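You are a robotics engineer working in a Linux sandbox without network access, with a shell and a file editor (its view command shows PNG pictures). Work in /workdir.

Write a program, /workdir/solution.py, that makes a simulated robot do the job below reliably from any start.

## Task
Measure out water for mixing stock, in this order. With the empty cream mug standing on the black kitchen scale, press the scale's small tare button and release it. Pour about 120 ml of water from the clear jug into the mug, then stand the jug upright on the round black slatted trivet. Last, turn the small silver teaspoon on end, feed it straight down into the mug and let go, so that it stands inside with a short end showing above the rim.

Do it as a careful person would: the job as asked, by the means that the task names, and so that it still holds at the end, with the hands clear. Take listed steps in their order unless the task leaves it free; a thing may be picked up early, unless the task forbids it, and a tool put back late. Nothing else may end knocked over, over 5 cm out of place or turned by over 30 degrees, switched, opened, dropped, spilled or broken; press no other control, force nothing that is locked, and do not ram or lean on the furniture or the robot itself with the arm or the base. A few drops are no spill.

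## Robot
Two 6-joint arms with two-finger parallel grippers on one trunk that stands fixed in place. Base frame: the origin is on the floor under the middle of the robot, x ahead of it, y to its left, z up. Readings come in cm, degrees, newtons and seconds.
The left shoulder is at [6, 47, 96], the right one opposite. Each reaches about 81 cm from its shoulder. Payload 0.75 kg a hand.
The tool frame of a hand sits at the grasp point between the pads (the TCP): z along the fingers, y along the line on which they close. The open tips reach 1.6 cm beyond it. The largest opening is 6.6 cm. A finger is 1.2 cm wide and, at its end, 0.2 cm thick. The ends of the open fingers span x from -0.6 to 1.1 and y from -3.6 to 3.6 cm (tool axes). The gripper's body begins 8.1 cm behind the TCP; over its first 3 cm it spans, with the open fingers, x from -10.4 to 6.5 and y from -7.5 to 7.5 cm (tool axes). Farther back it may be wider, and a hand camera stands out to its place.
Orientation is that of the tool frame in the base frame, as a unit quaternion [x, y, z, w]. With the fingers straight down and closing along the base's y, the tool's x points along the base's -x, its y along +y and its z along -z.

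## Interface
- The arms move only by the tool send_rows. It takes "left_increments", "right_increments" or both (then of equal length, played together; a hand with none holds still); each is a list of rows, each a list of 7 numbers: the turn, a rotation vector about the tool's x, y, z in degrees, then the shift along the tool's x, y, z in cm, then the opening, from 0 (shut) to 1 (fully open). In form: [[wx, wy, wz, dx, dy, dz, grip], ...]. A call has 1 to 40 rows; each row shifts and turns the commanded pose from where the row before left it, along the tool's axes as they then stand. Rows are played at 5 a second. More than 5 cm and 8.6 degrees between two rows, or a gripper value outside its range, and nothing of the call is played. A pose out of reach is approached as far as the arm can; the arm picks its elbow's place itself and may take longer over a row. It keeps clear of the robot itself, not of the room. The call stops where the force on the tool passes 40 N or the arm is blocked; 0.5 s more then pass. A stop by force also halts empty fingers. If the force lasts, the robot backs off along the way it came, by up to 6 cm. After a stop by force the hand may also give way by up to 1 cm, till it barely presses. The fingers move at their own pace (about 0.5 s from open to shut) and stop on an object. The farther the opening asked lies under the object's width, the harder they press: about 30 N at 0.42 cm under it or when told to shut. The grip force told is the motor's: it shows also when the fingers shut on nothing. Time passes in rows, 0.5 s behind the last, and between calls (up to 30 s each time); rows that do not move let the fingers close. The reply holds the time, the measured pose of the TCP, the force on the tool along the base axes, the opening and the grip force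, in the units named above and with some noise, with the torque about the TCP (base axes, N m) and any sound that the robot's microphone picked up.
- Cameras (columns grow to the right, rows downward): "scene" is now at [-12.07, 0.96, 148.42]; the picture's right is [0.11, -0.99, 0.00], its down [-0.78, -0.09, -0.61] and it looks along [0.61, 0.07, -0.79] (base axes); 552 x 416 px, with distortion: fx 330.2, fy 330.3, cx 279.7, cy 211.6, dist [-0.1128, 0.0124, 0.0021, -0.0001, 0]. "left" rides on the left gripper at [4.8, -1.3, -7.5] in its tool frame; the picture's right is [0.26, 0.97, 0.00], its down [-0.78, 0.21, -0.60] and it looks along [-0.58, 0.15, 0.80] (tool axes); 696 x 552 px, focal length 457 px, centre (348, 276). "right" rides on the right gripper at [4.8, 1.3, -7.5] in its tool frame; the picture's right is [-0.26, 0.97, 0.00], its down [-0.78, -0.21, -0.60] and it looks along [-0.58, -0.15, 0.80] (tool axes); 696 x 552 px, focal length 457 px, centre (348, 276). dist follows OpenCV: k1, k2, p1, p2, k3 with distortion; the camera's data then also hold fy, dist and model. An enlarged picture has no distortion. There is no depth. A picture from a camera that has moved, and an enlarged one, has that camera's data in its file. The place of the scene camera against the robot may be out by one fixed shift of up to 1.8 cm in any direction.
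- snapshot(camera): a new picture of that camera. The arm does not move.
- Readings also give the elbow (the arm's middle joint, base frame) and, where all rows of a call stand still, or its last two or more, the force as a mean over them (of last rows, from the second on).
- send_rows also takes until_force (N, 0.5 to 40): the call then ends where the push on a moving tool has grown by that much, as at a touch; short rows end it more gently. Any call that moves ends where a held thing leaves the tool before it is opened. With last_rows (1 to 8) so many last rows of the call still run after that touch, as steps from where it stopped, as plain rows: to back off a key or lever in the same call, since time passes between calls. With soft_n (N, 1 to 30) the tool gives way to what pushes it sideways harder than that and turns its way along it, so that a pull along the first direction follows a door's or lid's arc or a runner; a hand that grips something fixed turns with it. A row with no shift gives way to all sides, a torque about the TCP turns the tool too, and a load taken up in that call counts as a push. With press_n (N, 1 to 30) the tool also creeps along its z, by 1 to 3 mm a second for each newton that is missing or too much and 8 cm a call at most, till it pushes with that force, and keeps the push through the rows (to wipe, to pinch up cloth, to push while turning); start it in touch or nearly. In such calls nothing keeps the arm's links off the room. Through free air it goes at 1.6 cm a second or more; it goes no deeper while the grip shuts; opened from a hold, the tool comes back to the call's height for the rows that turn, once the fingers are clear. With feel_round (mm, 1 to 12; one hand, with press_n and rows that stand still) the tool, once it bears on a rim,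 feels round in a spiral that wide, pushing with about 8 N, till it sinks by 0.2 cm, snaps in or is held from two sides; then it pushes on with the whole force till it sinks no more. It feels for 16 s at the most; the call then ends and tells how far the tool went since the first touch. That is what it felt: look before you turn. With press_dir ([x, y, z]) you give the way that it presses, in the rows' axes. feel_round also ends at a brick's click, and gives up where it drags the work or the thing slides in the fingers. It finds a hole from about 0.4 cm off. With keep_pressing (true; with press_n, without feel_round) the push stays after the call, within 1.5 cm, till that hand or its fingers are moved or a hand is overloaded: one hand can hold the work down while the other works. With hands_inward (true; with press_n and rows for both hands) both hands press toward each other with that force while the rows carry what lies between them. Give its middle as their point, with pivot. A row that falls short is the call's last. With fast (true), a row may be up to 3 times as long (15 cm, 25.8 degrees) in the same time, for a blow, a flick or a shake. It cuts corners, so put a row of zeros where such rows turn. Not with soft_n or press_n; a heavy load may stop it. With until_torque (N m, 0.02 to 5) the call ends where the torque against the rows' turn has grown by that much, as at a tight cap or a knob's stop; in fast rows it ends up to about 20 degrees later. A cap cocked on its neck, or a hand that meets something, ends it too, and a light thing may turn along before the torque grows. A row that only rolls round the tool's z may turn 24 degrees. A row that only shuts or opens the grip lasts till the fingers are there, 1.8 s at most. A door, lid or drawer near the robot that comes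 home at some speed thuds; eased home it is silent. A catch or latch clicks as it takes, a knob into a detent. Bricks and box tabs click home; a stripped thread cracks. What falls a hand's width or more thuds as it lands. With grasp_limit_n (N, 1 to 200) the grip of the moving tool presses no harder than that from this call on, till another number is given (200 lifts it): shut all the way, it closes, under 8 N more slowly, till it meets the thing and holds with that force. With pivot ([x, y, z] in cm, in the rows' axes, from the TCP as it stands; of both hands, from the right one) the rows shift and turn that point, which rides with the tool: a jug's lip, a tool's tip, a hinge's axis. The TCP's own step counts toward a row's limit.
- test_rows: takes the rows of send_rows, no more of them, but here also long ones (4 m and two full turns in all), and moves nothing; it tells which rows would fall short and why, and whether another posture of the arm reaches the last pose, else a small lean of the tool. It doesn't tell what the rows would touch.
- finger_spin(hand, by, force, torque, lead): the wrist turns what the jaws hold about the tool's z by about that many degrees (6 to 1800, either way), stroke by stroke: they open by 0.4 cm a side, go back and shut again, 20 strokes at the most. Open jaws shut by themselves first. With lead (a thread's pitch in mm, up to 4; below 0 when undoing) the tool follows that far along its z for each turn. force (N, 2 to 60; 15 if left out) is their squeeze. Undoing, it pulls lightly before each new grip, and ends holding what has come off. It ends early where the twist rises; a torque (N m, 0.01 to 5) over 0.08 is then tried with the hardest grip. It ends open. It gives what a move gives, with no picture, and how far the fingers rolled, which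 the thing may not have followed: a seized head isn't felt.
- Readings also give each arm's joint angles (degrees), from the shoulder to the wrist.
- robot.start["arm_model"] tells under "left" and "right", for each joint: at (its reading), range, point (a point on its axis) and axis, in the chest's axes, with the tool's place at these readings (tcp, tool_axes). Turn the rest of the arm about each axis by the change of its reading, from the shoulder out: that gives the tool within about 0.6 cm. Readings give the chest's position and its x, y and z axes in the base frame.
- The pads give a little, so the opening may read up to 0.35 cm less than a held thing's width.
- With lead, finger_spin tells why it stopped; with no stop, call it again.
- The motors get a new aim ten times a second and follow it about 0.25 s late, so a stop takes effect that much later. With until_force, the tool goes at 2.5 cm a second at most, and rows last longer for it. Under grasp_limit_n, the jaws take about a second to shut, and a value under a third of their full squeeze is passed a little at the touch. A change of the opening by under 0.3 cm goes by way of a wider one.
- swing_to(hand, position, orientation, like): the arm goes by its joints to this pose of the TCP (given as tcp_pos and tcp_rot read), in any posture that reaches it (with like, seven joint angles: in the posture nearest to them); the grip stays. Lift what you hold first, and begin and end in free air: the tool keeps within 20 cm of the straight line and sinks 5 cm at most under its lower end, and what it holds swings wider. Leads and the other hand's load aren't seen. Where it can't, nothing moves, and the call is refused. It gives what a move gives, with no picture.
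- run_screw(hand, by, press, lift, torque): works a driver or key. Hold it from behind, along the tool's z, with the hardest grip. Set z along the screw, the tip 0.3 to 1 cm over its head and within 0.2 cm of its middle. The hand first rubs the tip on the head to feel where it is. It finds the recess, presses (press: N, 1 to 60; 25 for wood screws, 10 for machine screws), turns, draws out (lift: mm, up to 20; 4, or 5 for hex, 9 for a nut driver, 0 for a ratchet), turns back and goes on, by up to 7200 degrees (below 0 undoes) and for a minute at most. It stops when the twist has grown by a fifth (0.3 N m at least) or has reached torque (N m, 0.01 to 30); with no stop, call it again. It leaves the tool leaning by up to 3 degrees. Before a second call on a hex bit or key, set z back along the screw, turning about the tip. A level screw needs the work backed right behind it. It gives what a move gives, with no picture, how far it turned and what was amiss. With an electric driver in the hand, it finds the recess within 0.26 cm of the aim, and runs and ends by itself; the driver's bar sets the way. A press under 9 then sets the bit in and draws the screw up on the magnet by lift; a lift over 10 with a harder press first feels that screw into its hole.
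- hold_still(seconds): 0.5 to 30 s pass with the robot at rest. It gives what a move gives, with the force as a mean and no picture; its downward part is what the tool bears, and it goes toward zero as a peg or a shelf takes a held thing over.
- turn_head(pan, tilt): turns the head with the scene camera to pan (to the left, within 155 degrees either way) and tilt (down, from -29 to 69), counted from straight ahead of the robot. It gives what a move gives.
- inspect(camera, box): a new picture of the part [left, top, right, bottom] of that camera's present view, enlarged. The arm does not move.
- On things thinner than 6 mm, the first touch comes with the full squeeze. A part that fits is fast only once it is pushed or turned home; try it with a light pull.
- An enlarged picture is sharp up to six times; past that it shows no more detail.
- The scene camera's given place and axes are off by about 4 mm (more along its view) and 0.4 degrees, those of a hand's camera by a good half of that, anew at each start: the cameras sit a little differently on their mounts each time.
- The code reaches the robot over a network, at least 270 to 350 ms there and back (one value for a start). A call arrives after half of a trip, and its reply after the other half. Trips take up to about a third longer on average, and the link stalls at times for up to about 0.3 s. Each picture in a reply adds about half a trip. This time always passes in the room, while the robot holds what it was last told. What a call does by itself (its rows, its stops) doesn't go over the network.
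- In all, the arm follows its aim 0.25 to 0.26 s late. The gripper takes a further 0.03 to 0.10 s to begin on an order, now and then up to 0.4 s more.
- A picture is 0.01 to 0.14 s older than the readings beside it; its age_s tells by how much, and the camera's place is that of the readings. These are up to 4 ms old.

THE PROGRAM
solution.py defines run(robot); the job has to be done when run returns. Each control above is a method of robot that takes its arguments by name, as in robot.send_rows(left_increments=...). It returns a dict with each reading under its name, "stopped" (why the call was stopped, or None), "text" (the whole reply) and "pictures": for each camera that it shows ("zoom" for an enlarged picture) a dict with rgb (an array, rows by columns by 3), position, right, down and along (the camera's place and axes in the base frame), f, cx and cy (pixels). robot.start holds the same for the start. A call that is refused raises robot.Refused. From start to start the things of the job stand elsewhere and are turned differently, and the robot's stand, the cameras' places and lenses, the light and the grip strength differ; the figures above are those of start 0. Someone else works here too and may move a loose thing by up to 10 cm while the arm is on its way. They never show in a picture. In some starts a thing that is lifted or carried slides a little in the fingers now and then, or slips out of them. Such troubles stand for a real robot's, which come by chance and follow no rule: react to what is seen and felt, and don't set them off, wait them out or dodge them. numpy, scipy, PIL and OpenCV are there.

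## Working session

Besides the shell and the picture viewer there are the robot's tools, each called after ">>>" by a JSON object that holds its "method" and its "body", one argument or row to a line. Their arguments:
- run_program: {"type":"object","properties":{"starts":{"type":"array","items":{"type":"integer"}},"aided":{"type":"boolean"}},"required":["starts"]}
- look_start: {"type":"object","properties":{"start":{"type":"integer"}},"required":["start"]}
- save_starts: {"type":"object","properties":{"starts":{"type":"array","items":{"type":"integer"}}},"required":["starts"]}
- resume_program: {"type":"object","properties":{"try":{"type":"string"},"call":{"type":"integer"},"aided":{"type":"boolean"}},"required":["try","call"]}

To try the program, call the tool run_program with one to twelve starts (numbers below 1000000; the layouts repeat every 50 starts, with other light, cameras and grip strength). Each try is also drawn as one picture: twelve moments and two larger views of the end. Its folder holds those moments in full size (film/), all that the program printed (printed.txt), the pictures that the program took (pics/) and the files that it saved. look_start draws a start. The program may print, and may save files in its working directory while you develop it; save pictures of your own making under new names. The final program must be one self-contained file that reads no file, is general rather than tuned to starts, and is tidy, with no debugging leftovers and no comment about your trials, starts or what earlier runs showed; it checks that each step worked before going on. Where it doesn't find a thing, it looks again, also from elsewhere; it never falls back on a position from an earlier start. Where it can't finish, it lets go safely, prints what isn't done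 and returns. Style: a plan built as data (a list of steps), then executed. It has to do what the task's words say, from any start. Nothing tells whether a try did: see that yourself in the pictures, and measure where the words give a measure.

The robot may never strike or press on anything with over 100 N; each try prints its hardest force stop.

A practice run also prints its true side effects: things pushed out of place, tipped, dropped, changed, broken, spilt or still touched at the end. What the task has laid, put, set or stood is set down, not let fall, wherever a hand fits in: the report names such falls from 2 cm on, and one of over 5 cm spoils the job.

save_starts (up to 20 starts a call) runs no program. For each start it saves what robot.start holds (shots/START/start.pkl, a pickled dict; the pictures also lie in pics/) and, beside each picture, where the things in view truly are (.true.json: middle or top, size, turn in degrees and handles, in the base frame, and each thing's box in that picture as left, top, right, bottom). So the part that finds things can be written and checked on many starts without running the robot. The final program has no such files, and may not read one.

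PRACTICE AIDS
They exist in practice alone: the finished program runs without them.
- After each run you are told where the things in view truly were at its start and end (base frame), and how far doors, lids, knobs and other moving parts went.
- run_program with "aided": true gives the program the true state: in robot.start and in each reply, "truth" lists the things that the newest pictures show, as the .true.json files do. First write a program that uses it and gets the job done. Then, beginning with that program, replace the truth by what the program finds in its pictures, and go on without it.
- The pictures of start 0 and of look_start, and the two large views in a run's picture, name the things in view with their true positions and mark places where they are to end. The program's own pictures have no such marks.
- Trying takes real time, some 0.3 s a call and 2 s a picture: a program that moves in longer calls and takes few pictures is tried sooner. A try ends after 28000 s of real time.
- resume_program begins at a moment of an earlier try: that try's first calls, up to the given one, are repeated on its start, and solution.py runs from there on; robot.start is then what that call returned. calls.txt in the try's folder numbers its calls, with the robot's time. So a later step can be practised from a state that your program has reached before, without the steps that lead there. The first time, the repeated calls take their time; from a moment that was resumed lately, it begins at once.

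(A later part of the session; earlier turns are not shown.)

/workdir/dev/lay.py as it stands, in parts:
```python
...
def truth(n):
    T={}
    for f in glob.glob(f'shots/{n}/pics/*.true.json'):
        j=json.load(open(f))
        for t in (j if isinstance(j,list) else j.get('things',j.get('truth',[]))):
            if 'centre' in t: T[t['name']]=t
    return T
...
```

```bash
cd /workdir && sed -n 900,1375p solution.py
```

```text
        error = place(scale)[2] - TABLE
        self.cell.eye_too_high += error
        self.scale = shift(z=-error) @ scale
        self.mug = self.scale @ MUG_ON_SCALE
        self.find_mug()

    def find_mug(self):
        mug = confirm(self.cell, MUG, self.mug)
        if mug is None:
            raise Trouble("the mug is not seen on the scale")
        self.mug = mug

    def weigh(self):
        display = place(self.scale @ DISPLAY)
        for _ in range(3):
            view = self.cell.zoom(display, 5)
            grams = read_display(view, self.scale)
            if grams is None:
                grams = read_display(view, locate(view, display_outline, self.scale, (0, 0, 2, 1, 1, 0.5), display)[0])
            if grams is not None:
                return grams
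        raise Trouble("the scale's display cannot be read")

    def survey(self):
        self.clear_hands()
        self.find_scale()
        self.jug = find(self.cell, JUG, self.jug)
        self.trivet = find(self.cell, TRIVET, self.trivet)

    def clear_hands(self):
        """Takes the empty hands out of the way, open."""
        for arm, load in ((self.left, self.spoon_in_hand), (self.right, self.jug_in_hand)):
            if load is None:
                if arm.opening < 3:
                    arm.grip(3.5)
                arm.stand_by()

    # ------------------------------------------------------------ the tare button

    def tare(self):
        def press_of(yaw, aside):
            return BUTTON @ turn_x(aside) @ turn_z(yaw) @ turn_y(-22) @ FINGERS_DOWN @ shift(-0.45, 0, -FINGERTIP)

        def comfort(choice):
            arm, *angles = choice
            way = [self.scale @ press_of(*angles) @ shift(z=-back) for back in (7, 0, 16)]
            return rating(arm.side, way, self.mug_room() + self.jug_room(), 0) - np.abs(angles) @ [0.05, 0.5]

        arm, *angles = max(product((self.left, self.right), (0, -15, 15, -30, 30), (0, -8, 8, -16, 16)), key=comfort)
        press = press_of(*angles)
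        arm.opening = 0
        arm.travel(self.scale @ press @ shift(z=-7))
        scale = self.scale
        for back, doubt in ((7, 1.0), (2.8, 0.4)):
            arm.settle(scale @ press @ shift(z=-back))
            scale = sight(self.cell, arm, panel_outline, scale, place(BUTTON), doubt)
        arm.settle(shift(z=1.0) @ scale @ press, within=0.15)
        arm.touch_down(5)
        arm.stand_by()
        self.find_scale()
        grams = self.weigh()
        if abs(grams) > 1:
            raise Trouble(f"the scale shows {grams} g after the press")

    # ------------------------------------------------------------ the jug

    def grip_rating(self, jug):
        grip = jug @ JUG_GRIP
        way = [grip @ shift(z=-12), grip, shift(z=6) @ grip]
        return rating("right", way, self.mug_room(), 3)

    def handy_place(self):
        """The nearest free place, and the heading, at which the jug's handle is easy to take from the side."""
        def comfort(jug):
            slide = distance(jug, self.jug)
            if slide > 0 and clearance(place(jug)[None], self.flat_room()) < JUG_FOOT + 1:
                return -np.inf
            return min(self.grip_rating(jug), 20) - 0.4 * slide

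        return max((shift(x, y) @ facing(self.jug, yaw)
                    for x, y, yaw in product(range(-3, 10, 3), range(-6, 13, 3), (-105, -95))), key=comfort)

    def turn_jug(self):
        """Swings and slides the jug, by the top of its handle, till the hand can take the handle from the side."""
        if self.jug_in_hand is not None:
            return
        for _ in range(4):
            self.jug = find(self.cell, JUG, self.jug)
            goal = self.handy_place()
            if -120 < heading(self.jug) < -70 and self.grip_rating(self.jug) > min(self.grip_rating(goal) - 3, 16):
                return
            self.swing_jug(goal)
        raise Trouble("the jug's handle does not come round")

    def swing_jug(self, goal):
        def swung(tool, axis, sweep):
            shares = np.linspace(0, 1, int(max(abs(sweep) / 4, distance(goal, self.jug) / 0.4)) + 2)
            return [shift(*slide * share) @ around(tool, axis, sweep * share) for share in shares]

        def pinch_of(slant, flip):
            return shift(*JUG_CORNER) @ turn_y(slant) @ turn_z(180 + flip) @ FINGERS_DOWN

        def comfort(choice):
            way = swung(self.jug @ pinch_of(*choice[:2]), place(self.jug), choice[2])
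            room = rating("right", [shift(z=8) @ way[0], *way, way[-1] @ shift(z=-11)], self.mug_room(), 4)
            return min(room, 12) - np.abs(choice) @ [0.3, 1 / 60, 1 / 90]

        arm, slide, short = self.right, place(goal) - place(self.jug), wrap(heading(goal) - heading(self.jug))
        *angles, sweep = max(product((0, -18, 18), (0, 180), (short, short - 360 * np.sign(short))), key=comfort)
        pinch = pinch_of(*angles)
        arm.opening = FULL_OPENING
        arm.travel(shift(z=7) @ self.jug @ pinch)
        jug = self.jug
        for height, doubt in ((7, 1.0), (3.5, 0.4)):
            arm.settle(shift(z=height) @ jug @ pinch)
            jug = sight(self.cell, arm, jug_outline, jug, JUG_CORNER, doubt)
        arm.opening = 4.5
        arm.settle(jug @ pinch)
        arm.grip(0)
        if not 1.2 < arm.width < 3:
            raise Trouble("the fingers missed the top of the jug's handle")
        arm.move(*swung(shift(z=0.5) @ arm.tool, carry(jug, [0, 0, JUG_CORNER[2]]), sweep))
        self.jug = goal
        arm.grip(4.5)
        arm.stand_by()

    def lift_jug(self):
        if self.jug_in_hand is not None:
            return
        arm, jug = self.right, self.jug
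        arm.opening = FULL_OPENING
        arm.travel(jug @ shift(-1.5) @ JUG_GRIP @ shift(z=-13.5))
        for inward, back, doubt in ((1.5, 13.5, 1.0), (0, 8.3, 0.5)):
            arm.settle(jug @ shift(-inward) @ JUG_GRIP @ shift(z=-back))
            jug = sight(self.cell, arm, jug_outline, jug, carry(JUG_GRIP, [0, 0, -back - 7]), doubt)
        arm.opening = 3.0
        arm.settle(jug @ JUG_GRIP @ shift(z=-5.3))
        arm.settle(jug @ JUG_GRIP)
        arm.grip(0, JUG_SQUEEZE)
        if not 0.3 < arm.width < 1.5:
            raise Trouble("the fingers missed the jug's handle")
        self.jug_in_hand = inverse(arm.tool) @ self.jug
        self.carry_jug(shift(z=4) @ self.jug @ turn_y(4), step=0.5)
        self.see_jug_in_hand()

    def held_jug(self):
        if self.right.width < EMPTY:
            raise Trouble("the jug has left the hand")
        return self.right.tool @ self.jug_in_hand

    def carry_jug(self, *goals, step=1.2, swing=3.0):
        self.right.move(*[goal @ inverse(self.jug_in_hand) for goal in goals], step=step, swing=swing)

    def see_jug_in_hand(self):
        """Measures how the jug hangs in the hand, unless the arm hides too much of it."""
        guess = self.held_jug()
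        view = self.cell.zoom(carry(guess, [0, 0, JUG_HEIGHT / 2]), 14)
        fits = [locate(view, jug_outline, guess, doubt * np.array([4, 4, 4, 1, 1, 1]), carry(guess, JUG_BAR))
                for doubt in (0.6, 1.5)]
        jug, match = fits[int(fits[1][1] > fits[0][1] + 0.05)]
        if match > 0.38:
            self.jug_in_hand = inverse(self.right.tool) @ jug

    def tilted_jug(self, yaw, tilt, gap, back=-0.2):
        """The tilted jug as low as leaves the gap. Its lip is just past the mug's middle, as a trickle runs back."""
        frame = facing(self.mug, yaw) @ shift(back, 0, MUG_HEIGHT + 2.0) @ turn_y(-tilt) @ shift(*-JUG_LIP)
        lift = lift_needed(carry(frame, JUG_SKIN), self.room_under_jug(), gap)
        return shift(z=max(lift, 0)) @ frame

    def bring_jug(self, *goals):
        """Carries the jug through the goals, over whatever is in the way."""
        way = [self.held_jug()]
        for goal in goals:
            way += between(way[-1], goal, 1.2, 2.5)
        self.carry_jug(*hopping(way, JUG_SKIN, self.room_under_jug(), 2.5)[1:], step=2.0, swing=4.0)

    def pour(self):
        if self.poured is not None:
            return

        def stations(yaw):
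            """The jug comes upright over the mug and tilts only there."""
            over = [self.tilted_jug(yaw, tilt, 3.5, back) for tilt, back in ((0, 2), (18, 2), (36, 0))]
            return [over[0] @ shift(8), *over]

        def comfort(yaw):
            way = stations(yaw) + [self.tilted_jug(yaw, tilt, POURING_GAP) for tilt in (55, 68)]
            return min(joint_room("right", [jug @ JUG_GRIP for jug in way]), 15) - abs(yaw + 78) / 8

        self.find_scale()
        yaw = max(range(-100, -59, 5), key=comfort)
        self.bring_jug(*stations(yaw))
        try:
            grams, gap = self.weigh(), POURING_GAP
            while grams < WATER - 7:
                jug_at = partial(self.tilted_jug, yaw, gap=gap)
                tilt = self.meter_water(jug_at, self.start_flow(jug_at, grams))
                self.carry_jug(self.tilted_jug(yaw, tilt - 9, 4.0), swing=4.0)
                self.cell.call("hold_still", seconds=1.5)
                grams, gap = self.weigh(), gap + 0.7  # a jug that touches the mug makes the scale read too high
            self.poured = grams
        finally:
            self.carry_jug(*stations(yaw)[::-1])

    def tilt_jug(self, jug):
        if lean(jug) > 85:
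            raise Trouble("the jug gives no more water")
        self.held_jug()
        self.carry_jug(jug, swing=2.0)

    def start_flow(self, jug_at, grams):
        """Tilts the jug, with its lip kept over the mug, till the scale's reading rises; gives the tilt."""
        while True:
            self.find_mug()
            self.see_jug_in_hand()
            tilt = lean(self.held_jug())
            tilt += np.clip((55 - tilt) / 3, 0.9, 5)
            self.tilt_jug(jug_at(tilt))
            if self.weigh() >= grams + 2:
                return tilt

    def meter_water(self, jug_at, tilt):
        """Keeps up a flow that slows as the amount nears, till it is time to stop; gives the tilt."""
        grams, gain = self.weigh(), 0
        while grams + gain <= WATER:
            before, grams = grams, self.weigh()
            gain, missing = grams - before, WATER - grams
            if gain < 1 + missing / 40:
                if missing < 3:
                    break
                tilt += np.clip(missing / 80, 0.3, 0.9)
                self.tilt_jug(jug_at(tilt))
                grams = self.weigh()
        return tilt

    def set_jug_down(self, goal):
        self.carry_jug(shift(z=1.2) @ goal, step=0.6)
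        self.carry_jug(shift(z=-0.2) @ goal, step=0.4)
        self.right.touch_down(3)
        self.right.grip(3.0)
        self.jug, self.jug_in_hand = goal, None
        self.right.stand_by()

    def stand_jug(self):
        def goal_at(yaw):
            """A little to the inner side of the trivet, which may overhang the worktop's right end."""
            return shift(-0.8, 1.2, TRIVET_HEIGHT) @ facing(self.trivet, yaw)

        def comfort(yaw):
            grip = goal_at(yaw) @ JUG_GRIP
            way = [shift(z=4) @ grip, grip, grip @ shift(z=-9)]
            return rating("right", way, self.mug_room(), 3) - abs(yaw + 95) / 20

        for _ in range(4):
            yaw = max(range(-125, -79, 5), key=comfort)
            self.bring_jug(shift(z=3) @ goal_at(yaw))
            self.see_jug_in_hand()
            self.trivet = find(self.cell, TRIVET, self.trivet)
            if distance(self.held_jug(), shift(z=3) @ goal_at(yaw)) < 2:
                break
        else:
            raise Trouble("the jug does not come over the trivet")
        self.set_jug_down(goal_at(yaw))
        self.jug, self.trivet = find(self.cell, JUG, self.jug), find(self.cell, TRIVET_UNDER_JUG, self.trivet)
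        if distance(self.jug, shift(z=TRIVET_HEIGHT) @ self.trivet) > TRIVET_RADIUS - JUG_FOOT:
            raise Trouble("the jug does not stand on the trivet")

    # ------------------------------------------------------------ the teaspoon

    def spoon_weighs(self):
        return abs(self.weigh() - self.poured - SPOON_GRAMS) < 5

    def find_spoon(self):
        """Finds the spoon. One that has left the fingers may also lie on the scale or stand in the mug."""
        if self.spoon_in_hand is not None or self.spoon_let_go:
            return
        self.find_scale()
        if self.spoon is None:
            self.spoon = find(self.cell, SPOON)
            return
        spoon = find_lost_spoon(self.cell, self.scale, self.spoon)
        on_scale = spoon is not None and place(face_up(spoon))[2] > TABLE + 0.3
        if not on_scale and self.spoon_weighs():
            self.spoon_let_go = True
        elif spoon is None:
            raise Trouble("the teaspoon was not found")
        else:
            self.spoon = spoon

    def pinch_rating(self, pinch):
        tool = face_up(self.spoon) @ pinch
        tips = carry(inverse(self.scale) @ tool, box((-1, 1), (-2, 2), (FINGERTIP,)))
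        if ground(tips).max() > tips[:, 2].mean() + 0.8:
            return 0
        return rating("left", [shift(z=9) @ tool, tool], self.mug_room() + self.jug_room(), 3)

    def lift_spoon(self, alongs, forwards, asides):
        """Takes the spoon at one of these points of its handle, with the hand at one of these leans, if it can."""
        def comfort(choice):
            room = self.pinch_rating(spoon_pinch(*choice))
            return room > 3, min(room, 14) - np.abs(choice) @ [0, 0.4, 0.6, 0.3]

        choice = max(product(alongs, forwards, asides, (0, 10, -10, 20, -20)), key=comfort)
        if not comfort(choice)[0]:
            return False
        arm, spoon, pinch = self.left, self.spoon, spoon_pinch(*choice)
        arm.opening = 4.5
        arm.travel(shift(z=8) @ face_up(spoon) @ pinch)
        for height, doubt in ((8, 0.8), (3, 0.4)):
            arm.settle(shift(z=height) @ face_up(spoon) @ pinch)
            spoon = sight(self.cell, arm, spoon_outline, spoon, (choice[0], 0, 0), doubt)
        arm.opening = 2.8
        arm.settle(shift(z=1.2) @ face_up(spoon) @ pinch)
        arm.touch_down(4)
        arm.move(shift(z=0.15) @ arm.tool)  # fingertips that still press on the worktop drag the hand as they shut
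        arm.grip(0)
        arm.move(shift(z=5) @ arm.tool, step=0.7)
        if not EMPTY < arm.width < 1.2:
            raise Trouble("the fingers missed the teaspoon")
        self.spoon_in_hand = inverse(spoon_pinch(*choice[:3]))
        return True

    def pick_spoon(self):
        """Takes the spoon by its end. Where that is hard to get at, it is first laid on the open worktop."""
        by_end = partial(self.lift_spoon, [SPOON_END], (0, 8), (0, 10, -10))
        anyhow = partial(self.lift_spoon, [SPOON_NECK, SPOON_MIDDLE, SPOON_END], (0, 20, -20), (0, 12, -12, 25, -25))
        if self.spoon_let_go or (self.spoon_in_hand is None and by_end()):
            return
        if self.spoon_in_hand is None and not anyhow():
            raise Trouble("the hand cannot get at the teaspoon")
        self.spoon = self.scale @ shift(0, 24) @ turn_z(60)
        self.put_spoon_back()
        self.clear_hands()
        self.spoon = find(self.cell, FALLEN_SPOON, self.spoon)
        if not by_end():
            raise Trouble("the hand cannot get at the teaspoon's end")

    def see_spoon_in_hand(self, doubt):
        """Measures how the spoon lies in the hand, whichever way it has rolled between the fingers."""
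        if self.left.width < EMPTY:
            raise Trouble("the teaspoon has left the hand")
        guess = self.left.tool @ self.spoon_in_hand
        view, fits = self.cell.zoom(place(guess), 10), []
        for angle in (0, 180) if self.left.width > 0.5 else (90, -90):
            spread = doubt * np.array([4, 4, 4, 1.2, 1.2, 0.6])
            spoon, match = locate(view, spoon_outline, guess @ rolled(angle), spread, carry(guess, [SPOON_END, 0, 0]))
            fits.append((match, spoon @ rolled(-angle)))
        match, spoon = max(fits, key=lambda fit: fit[0])
        if match < 0.35:
            raise Trouble("the teaspoon is not seen in the hand")
        self.spoon_in_hand = inverse(self.left.tool) @ spoon

    def spoon_on_end(self, height):
        """The hand with the spoon on end over the mug, its tip that high above the mug's foot."""
        spoon = facing(self.mug, 95) @ shift(0.5, 0, height) @ turn_y(90) @ shift(*-SPOON_AXIS)
        return spoon @ inverse(self.spoon_in_hand)

    def carry_spoon(self, goal):
        """Carries the spoon low over the worktop, but clear of the scale, the mug and what stands behind them."""
        behind = carry(self.scale, [113, 0, 0]), 100, TRAVEL_HEIGHT - 3
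        room = [*self.mug_room(), *self.flat_room(), level(TABLE), behind]
        self.left.travel(goal, carry(self.spoon_in_hand, SPOON_SHAPE), room, 4.0)
        if self.left.width < EMPTY:
            raise Trouble("the teaspoon has left the hand")

    def turn_spoon(self):
        if not self.spoon_let_go:
            self.carry_spoon(shift(-2, 21) @ self.spoon_on_end(3))

    def feed_spoon(self):
        def lower_to(height):
            arm.move(self.spoon_on_end(height), step=0.7)
            return self.weigh() > self.poured + 10

        if self.spoon_let_go:
            return
        arm = self.left
        over = self.spoon_on_end(MUG_HEIGHT + 4.5)
        arm.move(shift(-1, 12) @ over, over, step=2.0)
        for doubt in (1.0, 0.5, 0.5, 0.5):
            arm.settle(self.spoon_on_end(MUG_HEIGHT + 3))
            self.find_mug()
            self.see_spoon_in_hand(doubt)
            if distance(arm.tool, self.spoon_on_end(MUG_HEIGHT + 3)) < 0.6:
                break
        if any(lower_to(MUG_HEIGHT - depth) for depth in (0, 1.5, 4)):
            raise Trouble("the teaspoon meets the mug's rim")
        if not any(lower_to(MUG_FLOOR + height) for height in np.arange(1.6, -3.7, -0.4)):
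            raise Trouble("the teaspoon does not reach the bottom of the mug")
        arm.grip(3.0)
        self.spoon_in_hand, self.spoon_let_go = None, True
        arm.move(shift(z=3) @ arm.tool, step=1.0)
        arm.stand_by()

    def check_spoon(self):
        if not self.spoon_weighs():
            self.spoon_let_go = False
            raise Trouble("the scale does not bear the teaspoon")

    # ------------------------------------------------------------ after trouble

    def recover(self):
        """Takes the empty hands out of the way, and a held jug back over the place that it came from."""
        if self.right.width < EMPTY:
            self.jug_in_hand = None
        if self.left.width < EMPTY:
            self.spoon_in_hand = None
        self.clear_hands()
        if self.jug_in_hand is not None:
            self.bring_jug(shift(z=3) @ self.jug)
            self.see_jug_in_hand()
            self.trivet = find(self.cell, TRIVET, self.trivet)

    def put_jug_back(self):
        if self.jug_in_hand is not None:
            self.bring_jug(shift(z=3) @ self.jug)
            self.set_jug_down(self.jug)

    def put_spoon_back(self):
        if self.spoon_in_hand is not None:
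            self.carry_spoon(shift(z=2) @ face_up(self.spoon) @ inverse(self.spoon_in_hand))
            self.left.touch_down(4)
            self.spoon_in_hand = None


# ---------------------------------------------------------------- the plan

Step = namedtuple("Step", "title action back")  # after trouble, the plan goes back by that many steps
PLAN = [
    Step("find the things", Job.survey, 0),
    Step("tare the scale", Job.tare, 1),
    Step("turn the jug's handle towards the hand", Job.turn_jug, 0),
    Step("lift the jug", Job.lift_jug, 1),
    Step("pour 120 ml into the mug", Job.pour, 2),
    Step("stand the jug on the trivet", Job.stand_jug, 3),
    Step("find the teaspoon", Job.find_spoon, 0),
    Step("pick up the teaspoon", Job.pick_spoon, 1),
    Step("turn the teaspoon on end", Job.turn_spoon, 2),
    Step("stand the teaspoon in the mug", Job.feed_spoon, 3),
    Step("confirm that the teaspoon is in the mug", Job.check_spoon, 4),
]
RECOVERY = Step("clear the hands", Job.recover, 0)
LETTING_GO = [
    Step("put the jug back", Job.put_jug_back, 0),
    Step("put the teaspoon back", Job.put_spoon_back, 0),
    RECOVERY,
]
TRIES = 5


def attempt(job, step):
    try:
        step.action(job)
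    except Trouble as trouble:
        print(f"Could not {step.title}: {trouble}.")
        return False
    return True


def run(robot):
    job, failures, index = Job(robot), Counter(), 0
    while index < len(PLAN):
        step = PLAN[index]
        if attempt(job, step):
            index += 1
            continue
        failures[step] += 1
        attempt(job, RECOVERY)
        if failures[step] == TRIES:
            for last in LETTING_GO:
                attempt(job, last)
            print("Not done: " + "; ".join(left.title for left in PLAN[index:]) + ".")
            return
        index -= step.back
    print(f"Done, with {job.poured} g of water in the mug.")
```

```bash
cd /workdir && ls runs | tail -20; d=$(ls -d runs/*053*319* runs/053*/*319* 2>/dev/null | head -1); echo $d; ls $d; cat $d/printed.txt; tail -90 $d/calls.txt | cut -c1-260 | head -100
```

```text
045_start134
046_start134
047_start134
048_start220
049_start220
050_start220
051_start220
052_start220
053_start303
053_start308
053_start314
053_start319
053_start321
053_start328
053_start332
053_start336
053_start339
053_start343
053_start347
053_start350
runs/053_start319
calls.txt
film
film.png
pics
printed.txt
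solution.py
Could not pick up the teaspoon: the fingers missed the teaspoon.
Could not turn the teaspoon on end: the left arm did not get there: stopped in row 15 (left hand): the held thing left the tool; the commanded pose is now the measured one.
Could not pick up the teaspoon: the hand's camera does not show the thing where it was.
Could not pick up the teaspoon: the hand's camera does not show the thing where it was.
Could not pick up the teaspoon: the hand's camera does not show the thing where it was.
Could not pick up the teaspoon: the hand's camera does not show the thing where it was.
Not done: pick up the teaspoon; turn the teaspoon on end; stand the teaspoon in the mug; confirm that the teaspoon is in the mug.
220 337.3 s turn_head
221 337.6 s snapshot
222 338.1 s inspect
223 342.0 s inspect
224 343.1 s inspect
225 344.3 s inspect
226 345.2 s inspect
227 346.2 s inspect
228 347.2 s inspect
229 348.2 s inspect
230 349.2 s inspect
231 350.2 s inspect
232 351.2 s inspect
233 352.2 s inspect
234 353.2 s inspect
235 354.2 s inspect
236 360.0 s send_rows
237 361.0 s send_rows
238 361.3 s snapshot
239 364.2 s send_rows
240 369.1 s send_rows
241 369.4 s inspect
242 370.3 s inspect
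243 372.1 s turn_head
244 372.4 s snapshot
245 372.9 s inspect
246 376.1 s inspect
247 377.2 s inspect
248 378.1 s inspect
249 379.1 s inspect
250 380.1 s inspect
251 381.1 s inspect
252 382.1 s inspect
253 383.1 s inspect
254 384.0 s inspect
255 385.0 s inspect
256 386.0 s inspect
257 387.0 s inspect
258 388.0 s inspect
259 393.6 s send_rows
260 394.6 s send_rows
261 395.0 s snapshot
262 397.9 s send_rows
263 402.7 s send_rows
264 403.1 s inspect
265 404.0 s inspect
266 405.9 s turn_head
267 406.2 s snapshot
268 406.7 s inspect
269 410.7 s inspect
270 411.7 s inspect
271 412.7 s inspect
272 413.6 s inspect
273 414.6 s inspect
274 415.6 s inspect
275 416.6 s inspect
276 417.7 s inspect
277 418.6 s inspect
278 419.7 s inspect
279 420.8 s inspect
280 421.8 s inspect
281 422.9 s inspect
282 428.5 s send_rows
283 429.6 s send_rows
284 429.9 s snapshot
285 432.9 s send_rows
286 437.7 s send_rows
287 438.1 s inspect
288 439.0 s inspect
289 440.9 s turn_head
290 441.2 s snapshot
291 441.7 s inspect
292 445.9 s inspect
293 447.0 s inspect
294 448.1 s inspect
295 449.1 s inspect
296 450.2 s inspect
297 451.1 s inspect
298 452.1 s inspect
299 453.1 s inspect
300 454.1 s inspect
301 455.2 s inspect
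302 456.1 s inspect
303 456.9 s inspect
304 457.9 s inspect
305 463.6 s send_rows
306 464.6 s send_rows
307 464.9 s snapshot
308 467.9 s send_rows
309 472.8 s send_rows
```

```bash
cd /workdir && cat build.sh dev/tail.py dev/exp3.py dev/drops.sh dev/ed.py; cat dev/lay.py | head -40
```

```text
#!/bin/bash
cd /workdir
python3 - "$@" <<'P'
import glob,sys
parts=[open(f).read().strip('\n') for f in sorted(glob.glob('src/*.py'))]
s='\n\n\n'.join(parts)+'\n'
for extra in sys.argv[1:]: s+=open(extra).read()
open('solution.py','w').write(s); compile(s,'solution.py','exec'); print(len(s.split('\n')),'lines')
P

# ================= development only
import pickle as _pk, time as _time, traceback as _tb
np.set_printoptions(precision=1, suppress=True, linewidth=200)
_T={}; _log=open('log.txt','w'); _fits=[]; _state={'cell':None,'n':0}
def _p(*a):
    c=_state['cell']; print(f"[{_state['n']:3d} {c.readings['time_s'] if c else 0:5.1f}]",*a,file=_log,flush=True)
def _note(r):
    for t in r.get('truth') or []:
        if 'centre' in t: _T[t['name']]=t
def _tr(n):
    t=_T.get(n)
    return '' if not t else f"{n}:{t['centre']} yaw {t.get('yaw')} tilt {t.get('tilt')} z {t.get('foot_top_z')}"
_call=Cell.call
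def _c(self,name,**kw):
    _state['cell']=self
    r=_call(self,name,**kw); _note(r); _state['n']+=1
    if name=='send_rows':
        side='left' if 'left_increments' in kw else 'right'; rows=kw[side+'_increments']
        _p(f"  {side} rows {len(rows)} pos {r[side+'_tcp_pos']} F {r[side+'_ft_force']} w {r[side+'_width']} q {r[side+'_joint angles']}",r['stopped'] or '', 'SOUND '+[l for l in r['text'].split('\n') if 'sound' in l.lower()][0] if 'sound' in r['text'].lower() else '')
    return r
Cell.call=_c
_locate=locate
def locate(view,outline,guess,spread,pivot=None):
    f,m=_locate(view,outline,guess,spread,pivot)
    pv=place(guess) if pivot is None else pivot; loc=carry(inverse(guess),pv); nm=outline.__name__[:-8]
    key={'jug':'water jug','spoon':'teaspoon','mug':'mug','trivet':'trivet','panel':'kitchen scale'}.get(nm)
    extra=''
    if nm=='jug': extra=f"ctr {carry(f,[1.65,0,7.25])}"
    if nm=='spoon': extra=f"ctr {carry(f,[0,0,0.7])}"
    if nm!='jug_body':
        _p(f"fit#{len(_fits)} {nm} m={m:.2f} at {place(f)} yaw {heading(f):.0f} lean {lean(f):.0f} moved {carry(f,loc)-pv} {turn_between(guess,f)} {extra} | {_tr(key)}")
        im=view.rgb.copy(); pts,_=outline(carry(inverse(f),view.eye))
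        for u in view.project(carry(f,pts)): cv2.circle(im,(int(round(u[0]*8)),int(round(u[1]*8))),7,(255,0,0),-1,cv2.LINE_AA,3)
        cv2.imwrite(f'fit{len(_fits):03d}_{nm}.jpg',im[...,::-1])
        _fits.append(dict(nm=nm,jpg=cv2.imencode('.png',view.rgb)[1] if KEEP else None,view={k:v for k,v in view.__dict__.items() if k in('size','eye','axes','focal','centre','dist','hulls')},guess=guess,spread=spread,pivot=pivot,frame=f,match=m,T=dict(_T)))
    return f,m
KEEP=True
_weigh=Job.weigh
def _w(self):
    g=_weigh(self); _p('weigh',g); return g
Job.weigh=_w
def _wrap(step):
    def act(job):
        _p('=== '+step.title)
        try: step.action(job)
        except Trouble as t: _p('TROUBLE',t); raise
    return step._replace(action=act)
PLAN[:]=[_wrap(s) for s in PLAN]
_run=run
def run(robot):
    _note(robot.start)
    try: _run(robot)
    except Exception: print(_tb.format_exc()[-700:])
    _pk.dump(_fits,open('fits.pkl','wb'))

# drop experiments: the fingers are opened at random points of the carry
SEED,DROPS,LO,HI=3,7,22,31
_Job=Job
_rng=np.random.default_rng(SEED); _D=dict(left=DROPS,at=None)
class Job2(_Job):
    def __init__(j,robot):
        _Job.__init__(j,robot); _state['cell']=j.cell; _note(robot.start)
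        j.clear_hands(); j.find_scale()
        TRIV=_T['trivet']['centre'][:2]; j.trivet=shift(*TRIV,85); j.jug=shift(*TRIV,86.8)@turn_z(-95)
        j.poured=118; j.spoon=shift(30,40,85); _D['job']=j
_play=Arm.play
def _pl(self,way,**o):
    j=_D.get('job')
    if self.side=='left' and j is not None and j.spoon_in_hand is not None and not o and _D['left']>0 and len(way)>9 and self.width>EMPTY:
        if _D['at'] is None: _D['at']=int(_rng.integers(LO,HI))
        if _D['at']>=len(way): _D['at']-=len(way)
        else:
            k=_D['at']; _D['at']=None; _D['left']-=1
            rows,last=[],self.tool
            for i,frame in enumerate(way[:k+3]):
                rows.append([*map(float,turn_between(last,frame)),*map(float,place(inverse(last)@frame)),0.25 if i>=k-1 else 0.0]); last=frame
            self.cell.call('send_rows',left_increments=rows); self.grip(2.0); self.move(shift(z=3)@self.tool); self.grip(0)
            _p('DROPPED at row',k,'of',len(way),place(self.tool)); _D['dropped']=True
            return 'dropped on purpose'
    return _play(self,way,**o)
Arm.play=_pl
_ls=Job.lift_spoon; _D['force']=0
def _lsp(j,alongs,*a):
    if len(alongs)==1 and _D['force'] in (2,): _D['force']-=1; return False
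    r=_ls(j,alongs,*a); _p('=== lift_spoon',alongs,r,None if not r else place(inverse(j.spoon_in_hand)),j.left.width); return r
Job.lift_spoon=_lsp
_pb=Job.put_spoon_back
def _pbk(j):
    left,_D['left']=_D['left'],0
    try: _pb(j)
    finally: _D['left']=left
Job.put_spoon_back=_pbk
def run(robot):
    _note(robot.start); job=Job2(robot); failures=Counter(); index=6
    try:
        while index<len(PLAN):
            step=PLAN[index]
            if attempt(job,step): index+=1; continue
            if _D.pop('dropped',False): failures.clear()
            failures[step]+=1; attempt(job,RECOVERY)
            if failures[step]==2+(index!=6)*2: print('gave up'); break
            index-=step.back
    except Exception: print(_tb.format_exc()[-700:])
    _pk.dump(_fits,open('fits.pkl','wb'))
#!/bin/bash
grep -E "DROPPED|TROUBLE|===|SOUND|stopped|spoon m=0.[4-9]|weigh" $1/log.txt | sed -E 's/ moved \[[^]]*\] \[[^]]*\]//; s/ at \[[^]]*\]//; s/ q \[[^]]*\]//; s/teaspoon:/T/' | grep -v "=== turn\|=== stand" | cut -c1-170
def sub(path, old, new):
    s=open(path).read(); assert s.count(old)==1,(path,old,s.count(old)); open(path,'w').write(s.replace(old,new))
def span(path, first, last, new):
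    s=open(path).read(); i=s.index(first); j=s.index(last,i) if last else len(s); open(path,'w').write(s[:i]+new+s[j:])
A='src/40_arm.py'; J='src/70_job.py'; C='src/50_cell.py'; F='src/60_find.py'; S='src/30_shapes.py'; V='src/20_view.py'; PL='src/80_plan.py'
exec(open('dev/L.py').read())
def truth(n):
    T={}
    for f in glob.glob(f'shots/{n}/pics/*.true.json'):
        j=json.load(open(f))
        for t in (j if isinstance(j,list) else j.get('things',j.get('truth',[]))):
            if 'centre' in t: T[t['name']]=t
    return T
def job_of(n):
    T=truth(n); j=Job.__new__(Job)
    j.scale=tscale(T) if 'kitchen scale' in T else tmug(T)@turn_z(90)@inverse(MUG_ON_SCALE)
    j.mug=j.scale@MUG_ON_SCALE@turn_z(-90); j.jug=tjug(T) if 'water jug' in T else None; j.trivet=ttriv(T) if 'trivet' in T else None
    j.spoon=tspoon(T) if 'teaspoon' in T else None
    return j
if __name__=='__main__':
  rows=[]
  for n in range(40):
    j=job_of(n)
    if j.jug is None: print(n,'no jug'); continue
    best=max(range(-105,-84,5),key=lambda yaw:j.grip_rating(facing(j.jug,yaw)))
    g=facing(j.jug,best)@JUG_GRIP; pre=facing(j.jug,best)@shift(-1.5)@JUG_GRIP@shift(z=-13)
    w=lambda t:np.linalg.norm(carry(t,[0,0,-HAND])-SHOULDERS['right'])
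    rows.append((w(pre),f"{n:2d} jug {place(j.jug)[:2]} yaw {heading(j.jug):5.0f} scale {place(j.scale)[:2]} trivet {None if j.trivet is None else place(j.trivet)[:2]} best {best} rating {j.grip_rating(facing(j.jug,best)):5.1f} wrist pre {w(pre):5.1f} grip {w(g):5.1f} q {joints_for('right',pre).round()} {joints_for('right',g)[2].round()}"))
  for r in sorted(rows): print(r[1])
```

```bash
cd /workdir && d=runs/053_start319; awk '$1>=165 && $1<=222' $d/calls.txt | tr '\n' ';' | cut -c1-2500; echo; ls $d/pics | sed -n 1,400p | awk 'NR%2==0' | tr '\n' ' ' | cut -c1-4000
```

```text
165 243.2 s send_rows;166 244.3 s send_rows;167 245.3 s send_rows;168 245.6 s snapshot;169 248.0 s send_rows;170 249.1 s send_rows;171 250.1 s send_rows;172 250.4 s snapshot;173 252.2 s send_rows;174 253.2 s send_rows;175 258.0 s send_rows;176 259.1 s send_rows;177 260.6 s send_rows;178 262.1 s send_rows;179 264.5 s send_rows;180 266.1 s send_rows;181 268.6 s send_rows;182 274.6 s send_rows;183 274.9 s inspect;184 275.9 s inspect;185 277.8 s turn_head;186 278.1 s snapshot;187 278.6 s inspect;188 282.7 s inspect;189 283.9 s inspect;190 284.9 s inspect;191 285.9 s inspect;192 287.0 s inspect;193 288.0 s inspect;194 288.9 s inspect;195 289.9 s inspect;196 290.8 s inspect;197 291.8 s inspect;198 292.8 s inspect;199 293.8 s inspect;200 294.8 s inspect;201 295.8 s inspect;202 302.3 s send_rows;203 303.3 s send_rows;204 303.7 s snapshot;205 306.2 s send_rows;206 306.5 s snapshot;207 308.3 s send_rows;208 309.3 s send_rows;209 310.3 s send_rows;210 315.2 s send_rows;211 316.2 s send_rows;212 318.1 s send_rows;213 320.5 s send_rows;214 324.3 s send_rows;215 325.9 s send_rows;216 328.3 s send_rows;217 334.2 s send_rows;218 334.5 s inspect;219 335.4 s inspect;220 337.3 s turn_head;221 337.6 s snapshot;222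 338.1 s inspect;

000_left.png 000_right.png 000_scene.png 005_scene.png 006_zoom.png 007_zoom.png 010_scene.png 011_zoom.png 013_scene.png 014_zoom.png 018_left.png 020_left.png 030_zoom.png 031_zoom.png 032_zoom.png 033_zoom.png 037_right.png 042_right.png 054_zoom.png 058_right.png 063_right.png 071_zoom.png 073_zoom.png 074_zoom.png 077_zoom.png 078_zoom.png 079_zoom.png 081_zoom.png 082_zoom.png 083_zoom.png 086_zoom.png 087_zoom.png 088_zoom.png 090_zoom.png 091_zoom.png 092_zoom.png 095_zoom.png 096_zoom.png 097_zoom.png 099_zoom.png 100_zoom.png 101_zoom.png 104_zoom.png 105_zoom.png 106_zoom.png 108_zoom.png 109_zoom.png 110_zoom.png 112_zoom.png 114_zoom.png 115_zoom.png 117_zoom.png 118_zoom.png 119_zoom.png 121_zoom.png 122_zoom.png 123_zoom.png 126_zoom.png 127_zoom.png 129_zoom.png 130_zoom.png 131_zoom.png 132_zoom.png 133_zoom.png 134_zoom.png 136_zoom.png 137_zoom.png 138_zoom.png 139_zoom.png 140_zoom.png 142_zoom.png 144_zoom.png 145_zoom.png 147_zoom.png 148_zoom.png 149_zoom.png 150_zoom.png 151_zoom.png 152_zoom.png 153_zoom.png 154_zoom.png 155_zoom.png 156_zoom.png 157_zoom.png 160_zoom.png 161_zoom.png 162_zoom.png 163_zoom.png 165_zoom.png 166_zoom.png 169_zoom.png 173_zoom.png 174_zoom.png 182_zoom.png 183_zoom.png 185_zoom.png 186_zoom.png 188_scene.png 189_zoom.png 190_zoom.png 194_left.png 199_left.png 211_zoom.png 212_zoom.png 215_scene.png 216_zoom.png 217_zoom.png 218_zoom.png 219_zoom.png 220_zoom.png 221_zoom.png 222_zoom.png 223_zoom.png 224_zoom.png 225_zoom.png 226_zoom.png 227_zoom.png 229_zoom.png 230_zoom.png 231_zoom.png 234_left.png 236_left.png 250_zoom.png 251_zoom.png 253_scene.png 254_zoom.png 255_zoom.png 256_zoom.png 257_zoom.png 258_zoom.png 259_zoom.png 260_zoom.png 261_zoom.png 262_zoom.png 263_zoom.png 264_zoom.png 265_zoom.png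 266_zoom.png 267_zoom.png 271_left.png 274_zoom.png 275_zoom.png 277_scene.png 278_zoom.png 279_zoom.png 280_zoom.png 281_zoom.png 282_zoom.png 283_zoom.png 284_zoom.png 285_zoom.png 286_zoom.png 287_zoom.png 288_zoom.png 289_zoom.png 290_zoom.png 291_zoom.png 295_left.png 298_zoom.png 299_zoom.png 301_scene.png 302_zoom.png 303_zoom.png 304_zoom.png 305_zoom.png 306_zoom.png 307_zoom.png 308_zoom.png 309_zoom.png 310_zoom.png 311_zoom.png 312_zoom.png 313_zoom.png 314_zoom.png 315_zoom.png 319_left.png 322_zoom.png 323_zoom.png 325_scene.png 326_zoom.png 327_zoom.png 328_zoom.png 329_zoom.png 330_zoom.png 331_zoom.png 332_zoom.png 333_zoom.png 334_zoom.png 335_zoom.png 336_zoom.png 337_zoom.png 338_zoom.png 339_zoom.png 343_left.png 
```

```bash
cd /workdir && cat > dev/t20.py <<'E'
exec(open('dev/lay.py').read().split("if __name__")[0])
import os
for n in sorted(int(x) for x in os.listdir('shots') if x.isdigit()):
    T=truth(n)
    if n>=50: continue
    print(n, {k:(np.round(v['centre'][:2],1).tolist(),round(v.get('yaw',0))) for k,v in T.items() if k in('kitchen scale','teaspoon','mug')})
print(T.keys())
E
OMP_NUM_THREADS=1 python3 dev/t20.py
```

```text
0 {'mug': ([35.8, 8.6], -90), 'teaspoon': ([27.6, 39.0], -70), 'kitchen scale': ([34.0, 10.4], -90)}
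1 {'mug': ([35.8, 4.6], -90), 'teaspoon': ([23.3, 24.4], -61), 'kitchen scale': ([34.0, 6.4], -90)}
2 {'mug': ([40.8, 4.7], -90), 'teaspoon': ([38.6, 27.9], 151), 'kitchen scale': ([39.0, 6.5], -90)}
3 {'mug': ([40.8, -0.6], -90), 'teaspoon': ([32.6, 23.1], -64), 'kitchen scale': ([39.0, 1.2], -90)}
4 {'mug': ([45.8, 0.7], -90), 'teaspoon': ([31.5, 27.3], 77), 'kitchen scale': ([44.0, 2.5], -90)}
5 {'mug': ([45.8, 8.1], -90), 'teaspoon': ([44.8, 26.2], 146), 'kitchen scale': ([44.0, 9.9], -90)}
6 {'mug': ([45.8, 9.7], -90), 'teaspoon': ([37.3, 27.4], 5), 'kitchen scale': ([44.0, 11.5], -90)}
7 {'mug': ([39.3, 5.2], -90), 'teaspoon': ([40.5, 29.7], -129), 'kitchen scale': ([37.5, 7.0], -90)}
8 {'mug': ([40.0, 5.2], -90), 'teaspoon': ([35.9, 23.8], 6), 'kitchen scale': ([38.2, 7.0], -90)}
9 {'mug': ([40.8, 6.2], -90), 'teaspoon': ([29.5, 34.9], 21), 'kitchen scale': ([39.0, 8.0], -90)}
10 {'mug': ([34.0, 0.2], -90), 'teaspoon': ([36.3, 34.1], 176), 'kitchen scale': ([32.2, 2.0], -90)}
11 {'mug': ([40.8, -0.6], -90), 'teaspoon': ([31.2, 24.8], 96), 'kitchen scale': ([39.0, 1.2], -90)}
12 {'mug': ([40.8, -2.6], -90), 'teaspoon': ([41.1, 25.8], 136), 'kitchen scale': ([39.0, -0.8], -90)}
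13 {'mug': ([42.2, 0.2], -90), 'teaspoon': ([36.6, 27.6], 31), 'kitchen scale': ([40.4, 2.0], -90)}
14 {'mug': ([40.8, 5.2], -90), 'teaspoon': ([29.0, 38.6], 156), 'kitchen scale': ([39.0, 7.0], -90)}
15 {'mug': ([40.8, 10.9], -90), 'teaspoon': ([32.6, 41.4], -69), 'kitchen scale': ([39.0, 12.7], -90)}
16 {'mug': ([40.8, -1.0], -90), 'teaspoon': ([34.6, 28.8], -43), 'kitchen scale': ([39.0, 0.8], -90)}
17 {'mug': ([40.8, 6.5], -90), 'teaspoon': ([37.3, 39.0], 96), 'kitchen scale': ([39.0, 8.3], -90)}
18 {'mug': ([37.0, 0.2], -90), 'teaspoon': ([44.2, 17.6], -136), 'kitchen scale': ([35.2, 2.0], -90)}
19 {'mug': ([34.0, 5.2], -90), 'teaspoon': ([34.5, 30.2], 134), 'kitchen scale': ([32.2, 7.0], -90)}
20 {'mug': ([40.8, 13.7], -90), 'teaspoon': ([28.5, 43.6], 45), 'kitchen scale': ([39.0, 15.5], -90)}
21 {'mug': ([45.8, 1.9], -90), 'teaspoon': ([42.7, 20.6], 127), 'kitchen scale': ([44.0, 3.7], -90)}
22 {'mug': ([36.8, 0.2], -90), 'teaspoon': ([42.0, 29.8], 163), 'kitchen scale': ([35.0, 2.0], -90)}
23 {'mug': ([35.0, 5.2], -90), 'teaspoon': ([37.4, 33.7], -146), 'kitchen scale': ([33.2, 7.0], -90)}
24 {'mug': ([40.8, 6.2], -90), 'teaspoon': ([35.0, 35.9], 64), 'kitchen scale': ([39.0, 8.0], -90)}
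25 {'mug': ([38.1, 0.2], -90), 'teaspoon': ([37.7, 21.9], -22), 'kitchen scale': ([36.3, 2.0], -90)}
26 {'mug': ([45.8, 5.6], -90), 'teaspoon': ([47.7, 35.5], 98), 'kitchen scale': ([44.0, 7.4], -90)}
27 {'mug': ([40.8, 8.8], -90), 'teaspoon': ([32.0, 44.2], 151), 'kitchen scale': ([39.0, 10.6], -90)}
28 {'mug': ([40.8, -2.3], -90), 'teaspoon': ([34.3, 32.1], -158), 'kitchen scale': ([39.0, -0.5], -90)}
29 {'mug': ([35.8, 0.4], -90), 'teaspoon': ([28.4, 20.4], 106), 'kitchen scale': ([34.0, 2.2], -90)}
30 {'mug': ([45.8, 8.6], -90), 'teaspoon': ([46.3, 27.6], 148), 'kitchen scale': ([44.0, 10.4], -90)}
31 {'mug': ([40.8, -4.6], -90), 'teaspoon': ([38.8, 31.8], -134), 'kitchen scale': ([39.0, -2.8], -90)}
32 {'mug': ([35.8, 6.3], -90), 'teaspoon': ([32.1, 34.5], 99), 'kitchen scale': ([34.0, 8.1], -90)}
33 {'mug': ([32.2, 0.2], -90), 'teaspoon': ([35.3, 29.9], 61), 'kitchen scale': ([30.4, 2.0], -90)}
34 {'mug': ([35.8, 3.9], -90), 'teaspoon': ([28.1, 23.0], -170), 'kitchen scale': ([34.0, 5.7], -90)}
35 {'mug': ([40.8, 4.9], -90), 'teaspoon': ([37.3, 25.0], 88), 'kitchen scale': ([39.0, 6.7], -90)}
36 {'mug': ([40.8, 2.1], -90), 'teaspoon': ([30.9, 21.1], 115), 'kitchen scale': ([39.0, 3.9], -90)}
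37 {'mug': ([42.9, 0.2], -90), 'teaspoon': ([38.1, 29.6], -41), 'kitchen scale': ([41.1, 2.0], -90)}
38 {'mug': ([45.8, 7.7], -90), 'teaspoon': ([48.1, 37.2], -156), 'kitchen scale': ([44.0, 9.5], -90)}
39 {'mug': ([35.8, 11.9], -90), 'teaspoon': ([33.2, 38.1], -121), 'kitchen scale': ([34.0, 13.7], -90)}
40 {'mug': ([45.8, 7.9], -90), 'teaspoon': ([46.8, 29.2], 68), 'kitchen scale': ([44.0, 9.7], -90)}
41 {'mug': ([38.9, -4.8], -90), 'teaspoon': ([31.0, 17.4], 54), 'kitchen scale': ([37.1, -3.0], -90)}
42 {'mug': ([35.8, -1.8], -90), 'teaspoon': ([31.2, 26.7], 6), 'kitchen scale': ([34.0, 0.0], -90)}
43 {'mug': ([40.8, 7.0], -90), 'teaspoon': ([44.3, 24.4], 166), 'kitchen scale': ([39.0, 8.8], -90)}
44 {'mug': ([35.8, 11.2], -90), 'teaspoon': ([33.5, 40.0], 121), 'kitchen scale': ([34.0, 13.0], -90)}
45 {'mug': ([35.8, 13.7], -90), 'teaspoon': ([28.4, 48.9], 104), 'kitchen scale': ([34.0, 15.5], -90)}
46 {'mug': ([40.8, 9.4], -90), 'teaspoon': ([35.2, 43.3], -57), 'kitchen scale': ([39.0, 11.2], -90)}
47 {'mug': ([45.8, 6.0], -90), 'teaspoon': ([45.3, 39.6], 37), 'kitchen scale': ([44.0, 7.8], -90)}
48 {'mug': ([40.4, 0.2], -90), 'teaspoon': ([31.7, 27.7], -74), 'kitchen scale': ([38.6, 2.0], -90)}
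49 {'mug': ([35.8, 8.6], -90), 'teaspoon': ([39.4, 31.7], -165), 'kitchen scale': ([34.0, 10.4], -90)}
dict_keys(['kitchen scale tare button', 'water jug', 'mug', 'trivet', 'teaspoon', 'kitchen scale', 'sponge', 'heat knob'])
```

```bash
cd /workdir && python3 - <<'E'
import cv2,numpy as np
d='runs/053_start319/pics/'
ims=[cv2.imread(d+n) for n in ('188_scene.png','194_left.png','199_left.png','234_left.png','236_left.png','253_scene.png')]
ims=[cv2.resize(i,(600,460)) for i in ims]
cv2.imwrite('/tmp/m.png',np.vstack([np.hstack(ims[:3]),np.hstack(ims[3:])]))
E
```

```text
(no output)
```

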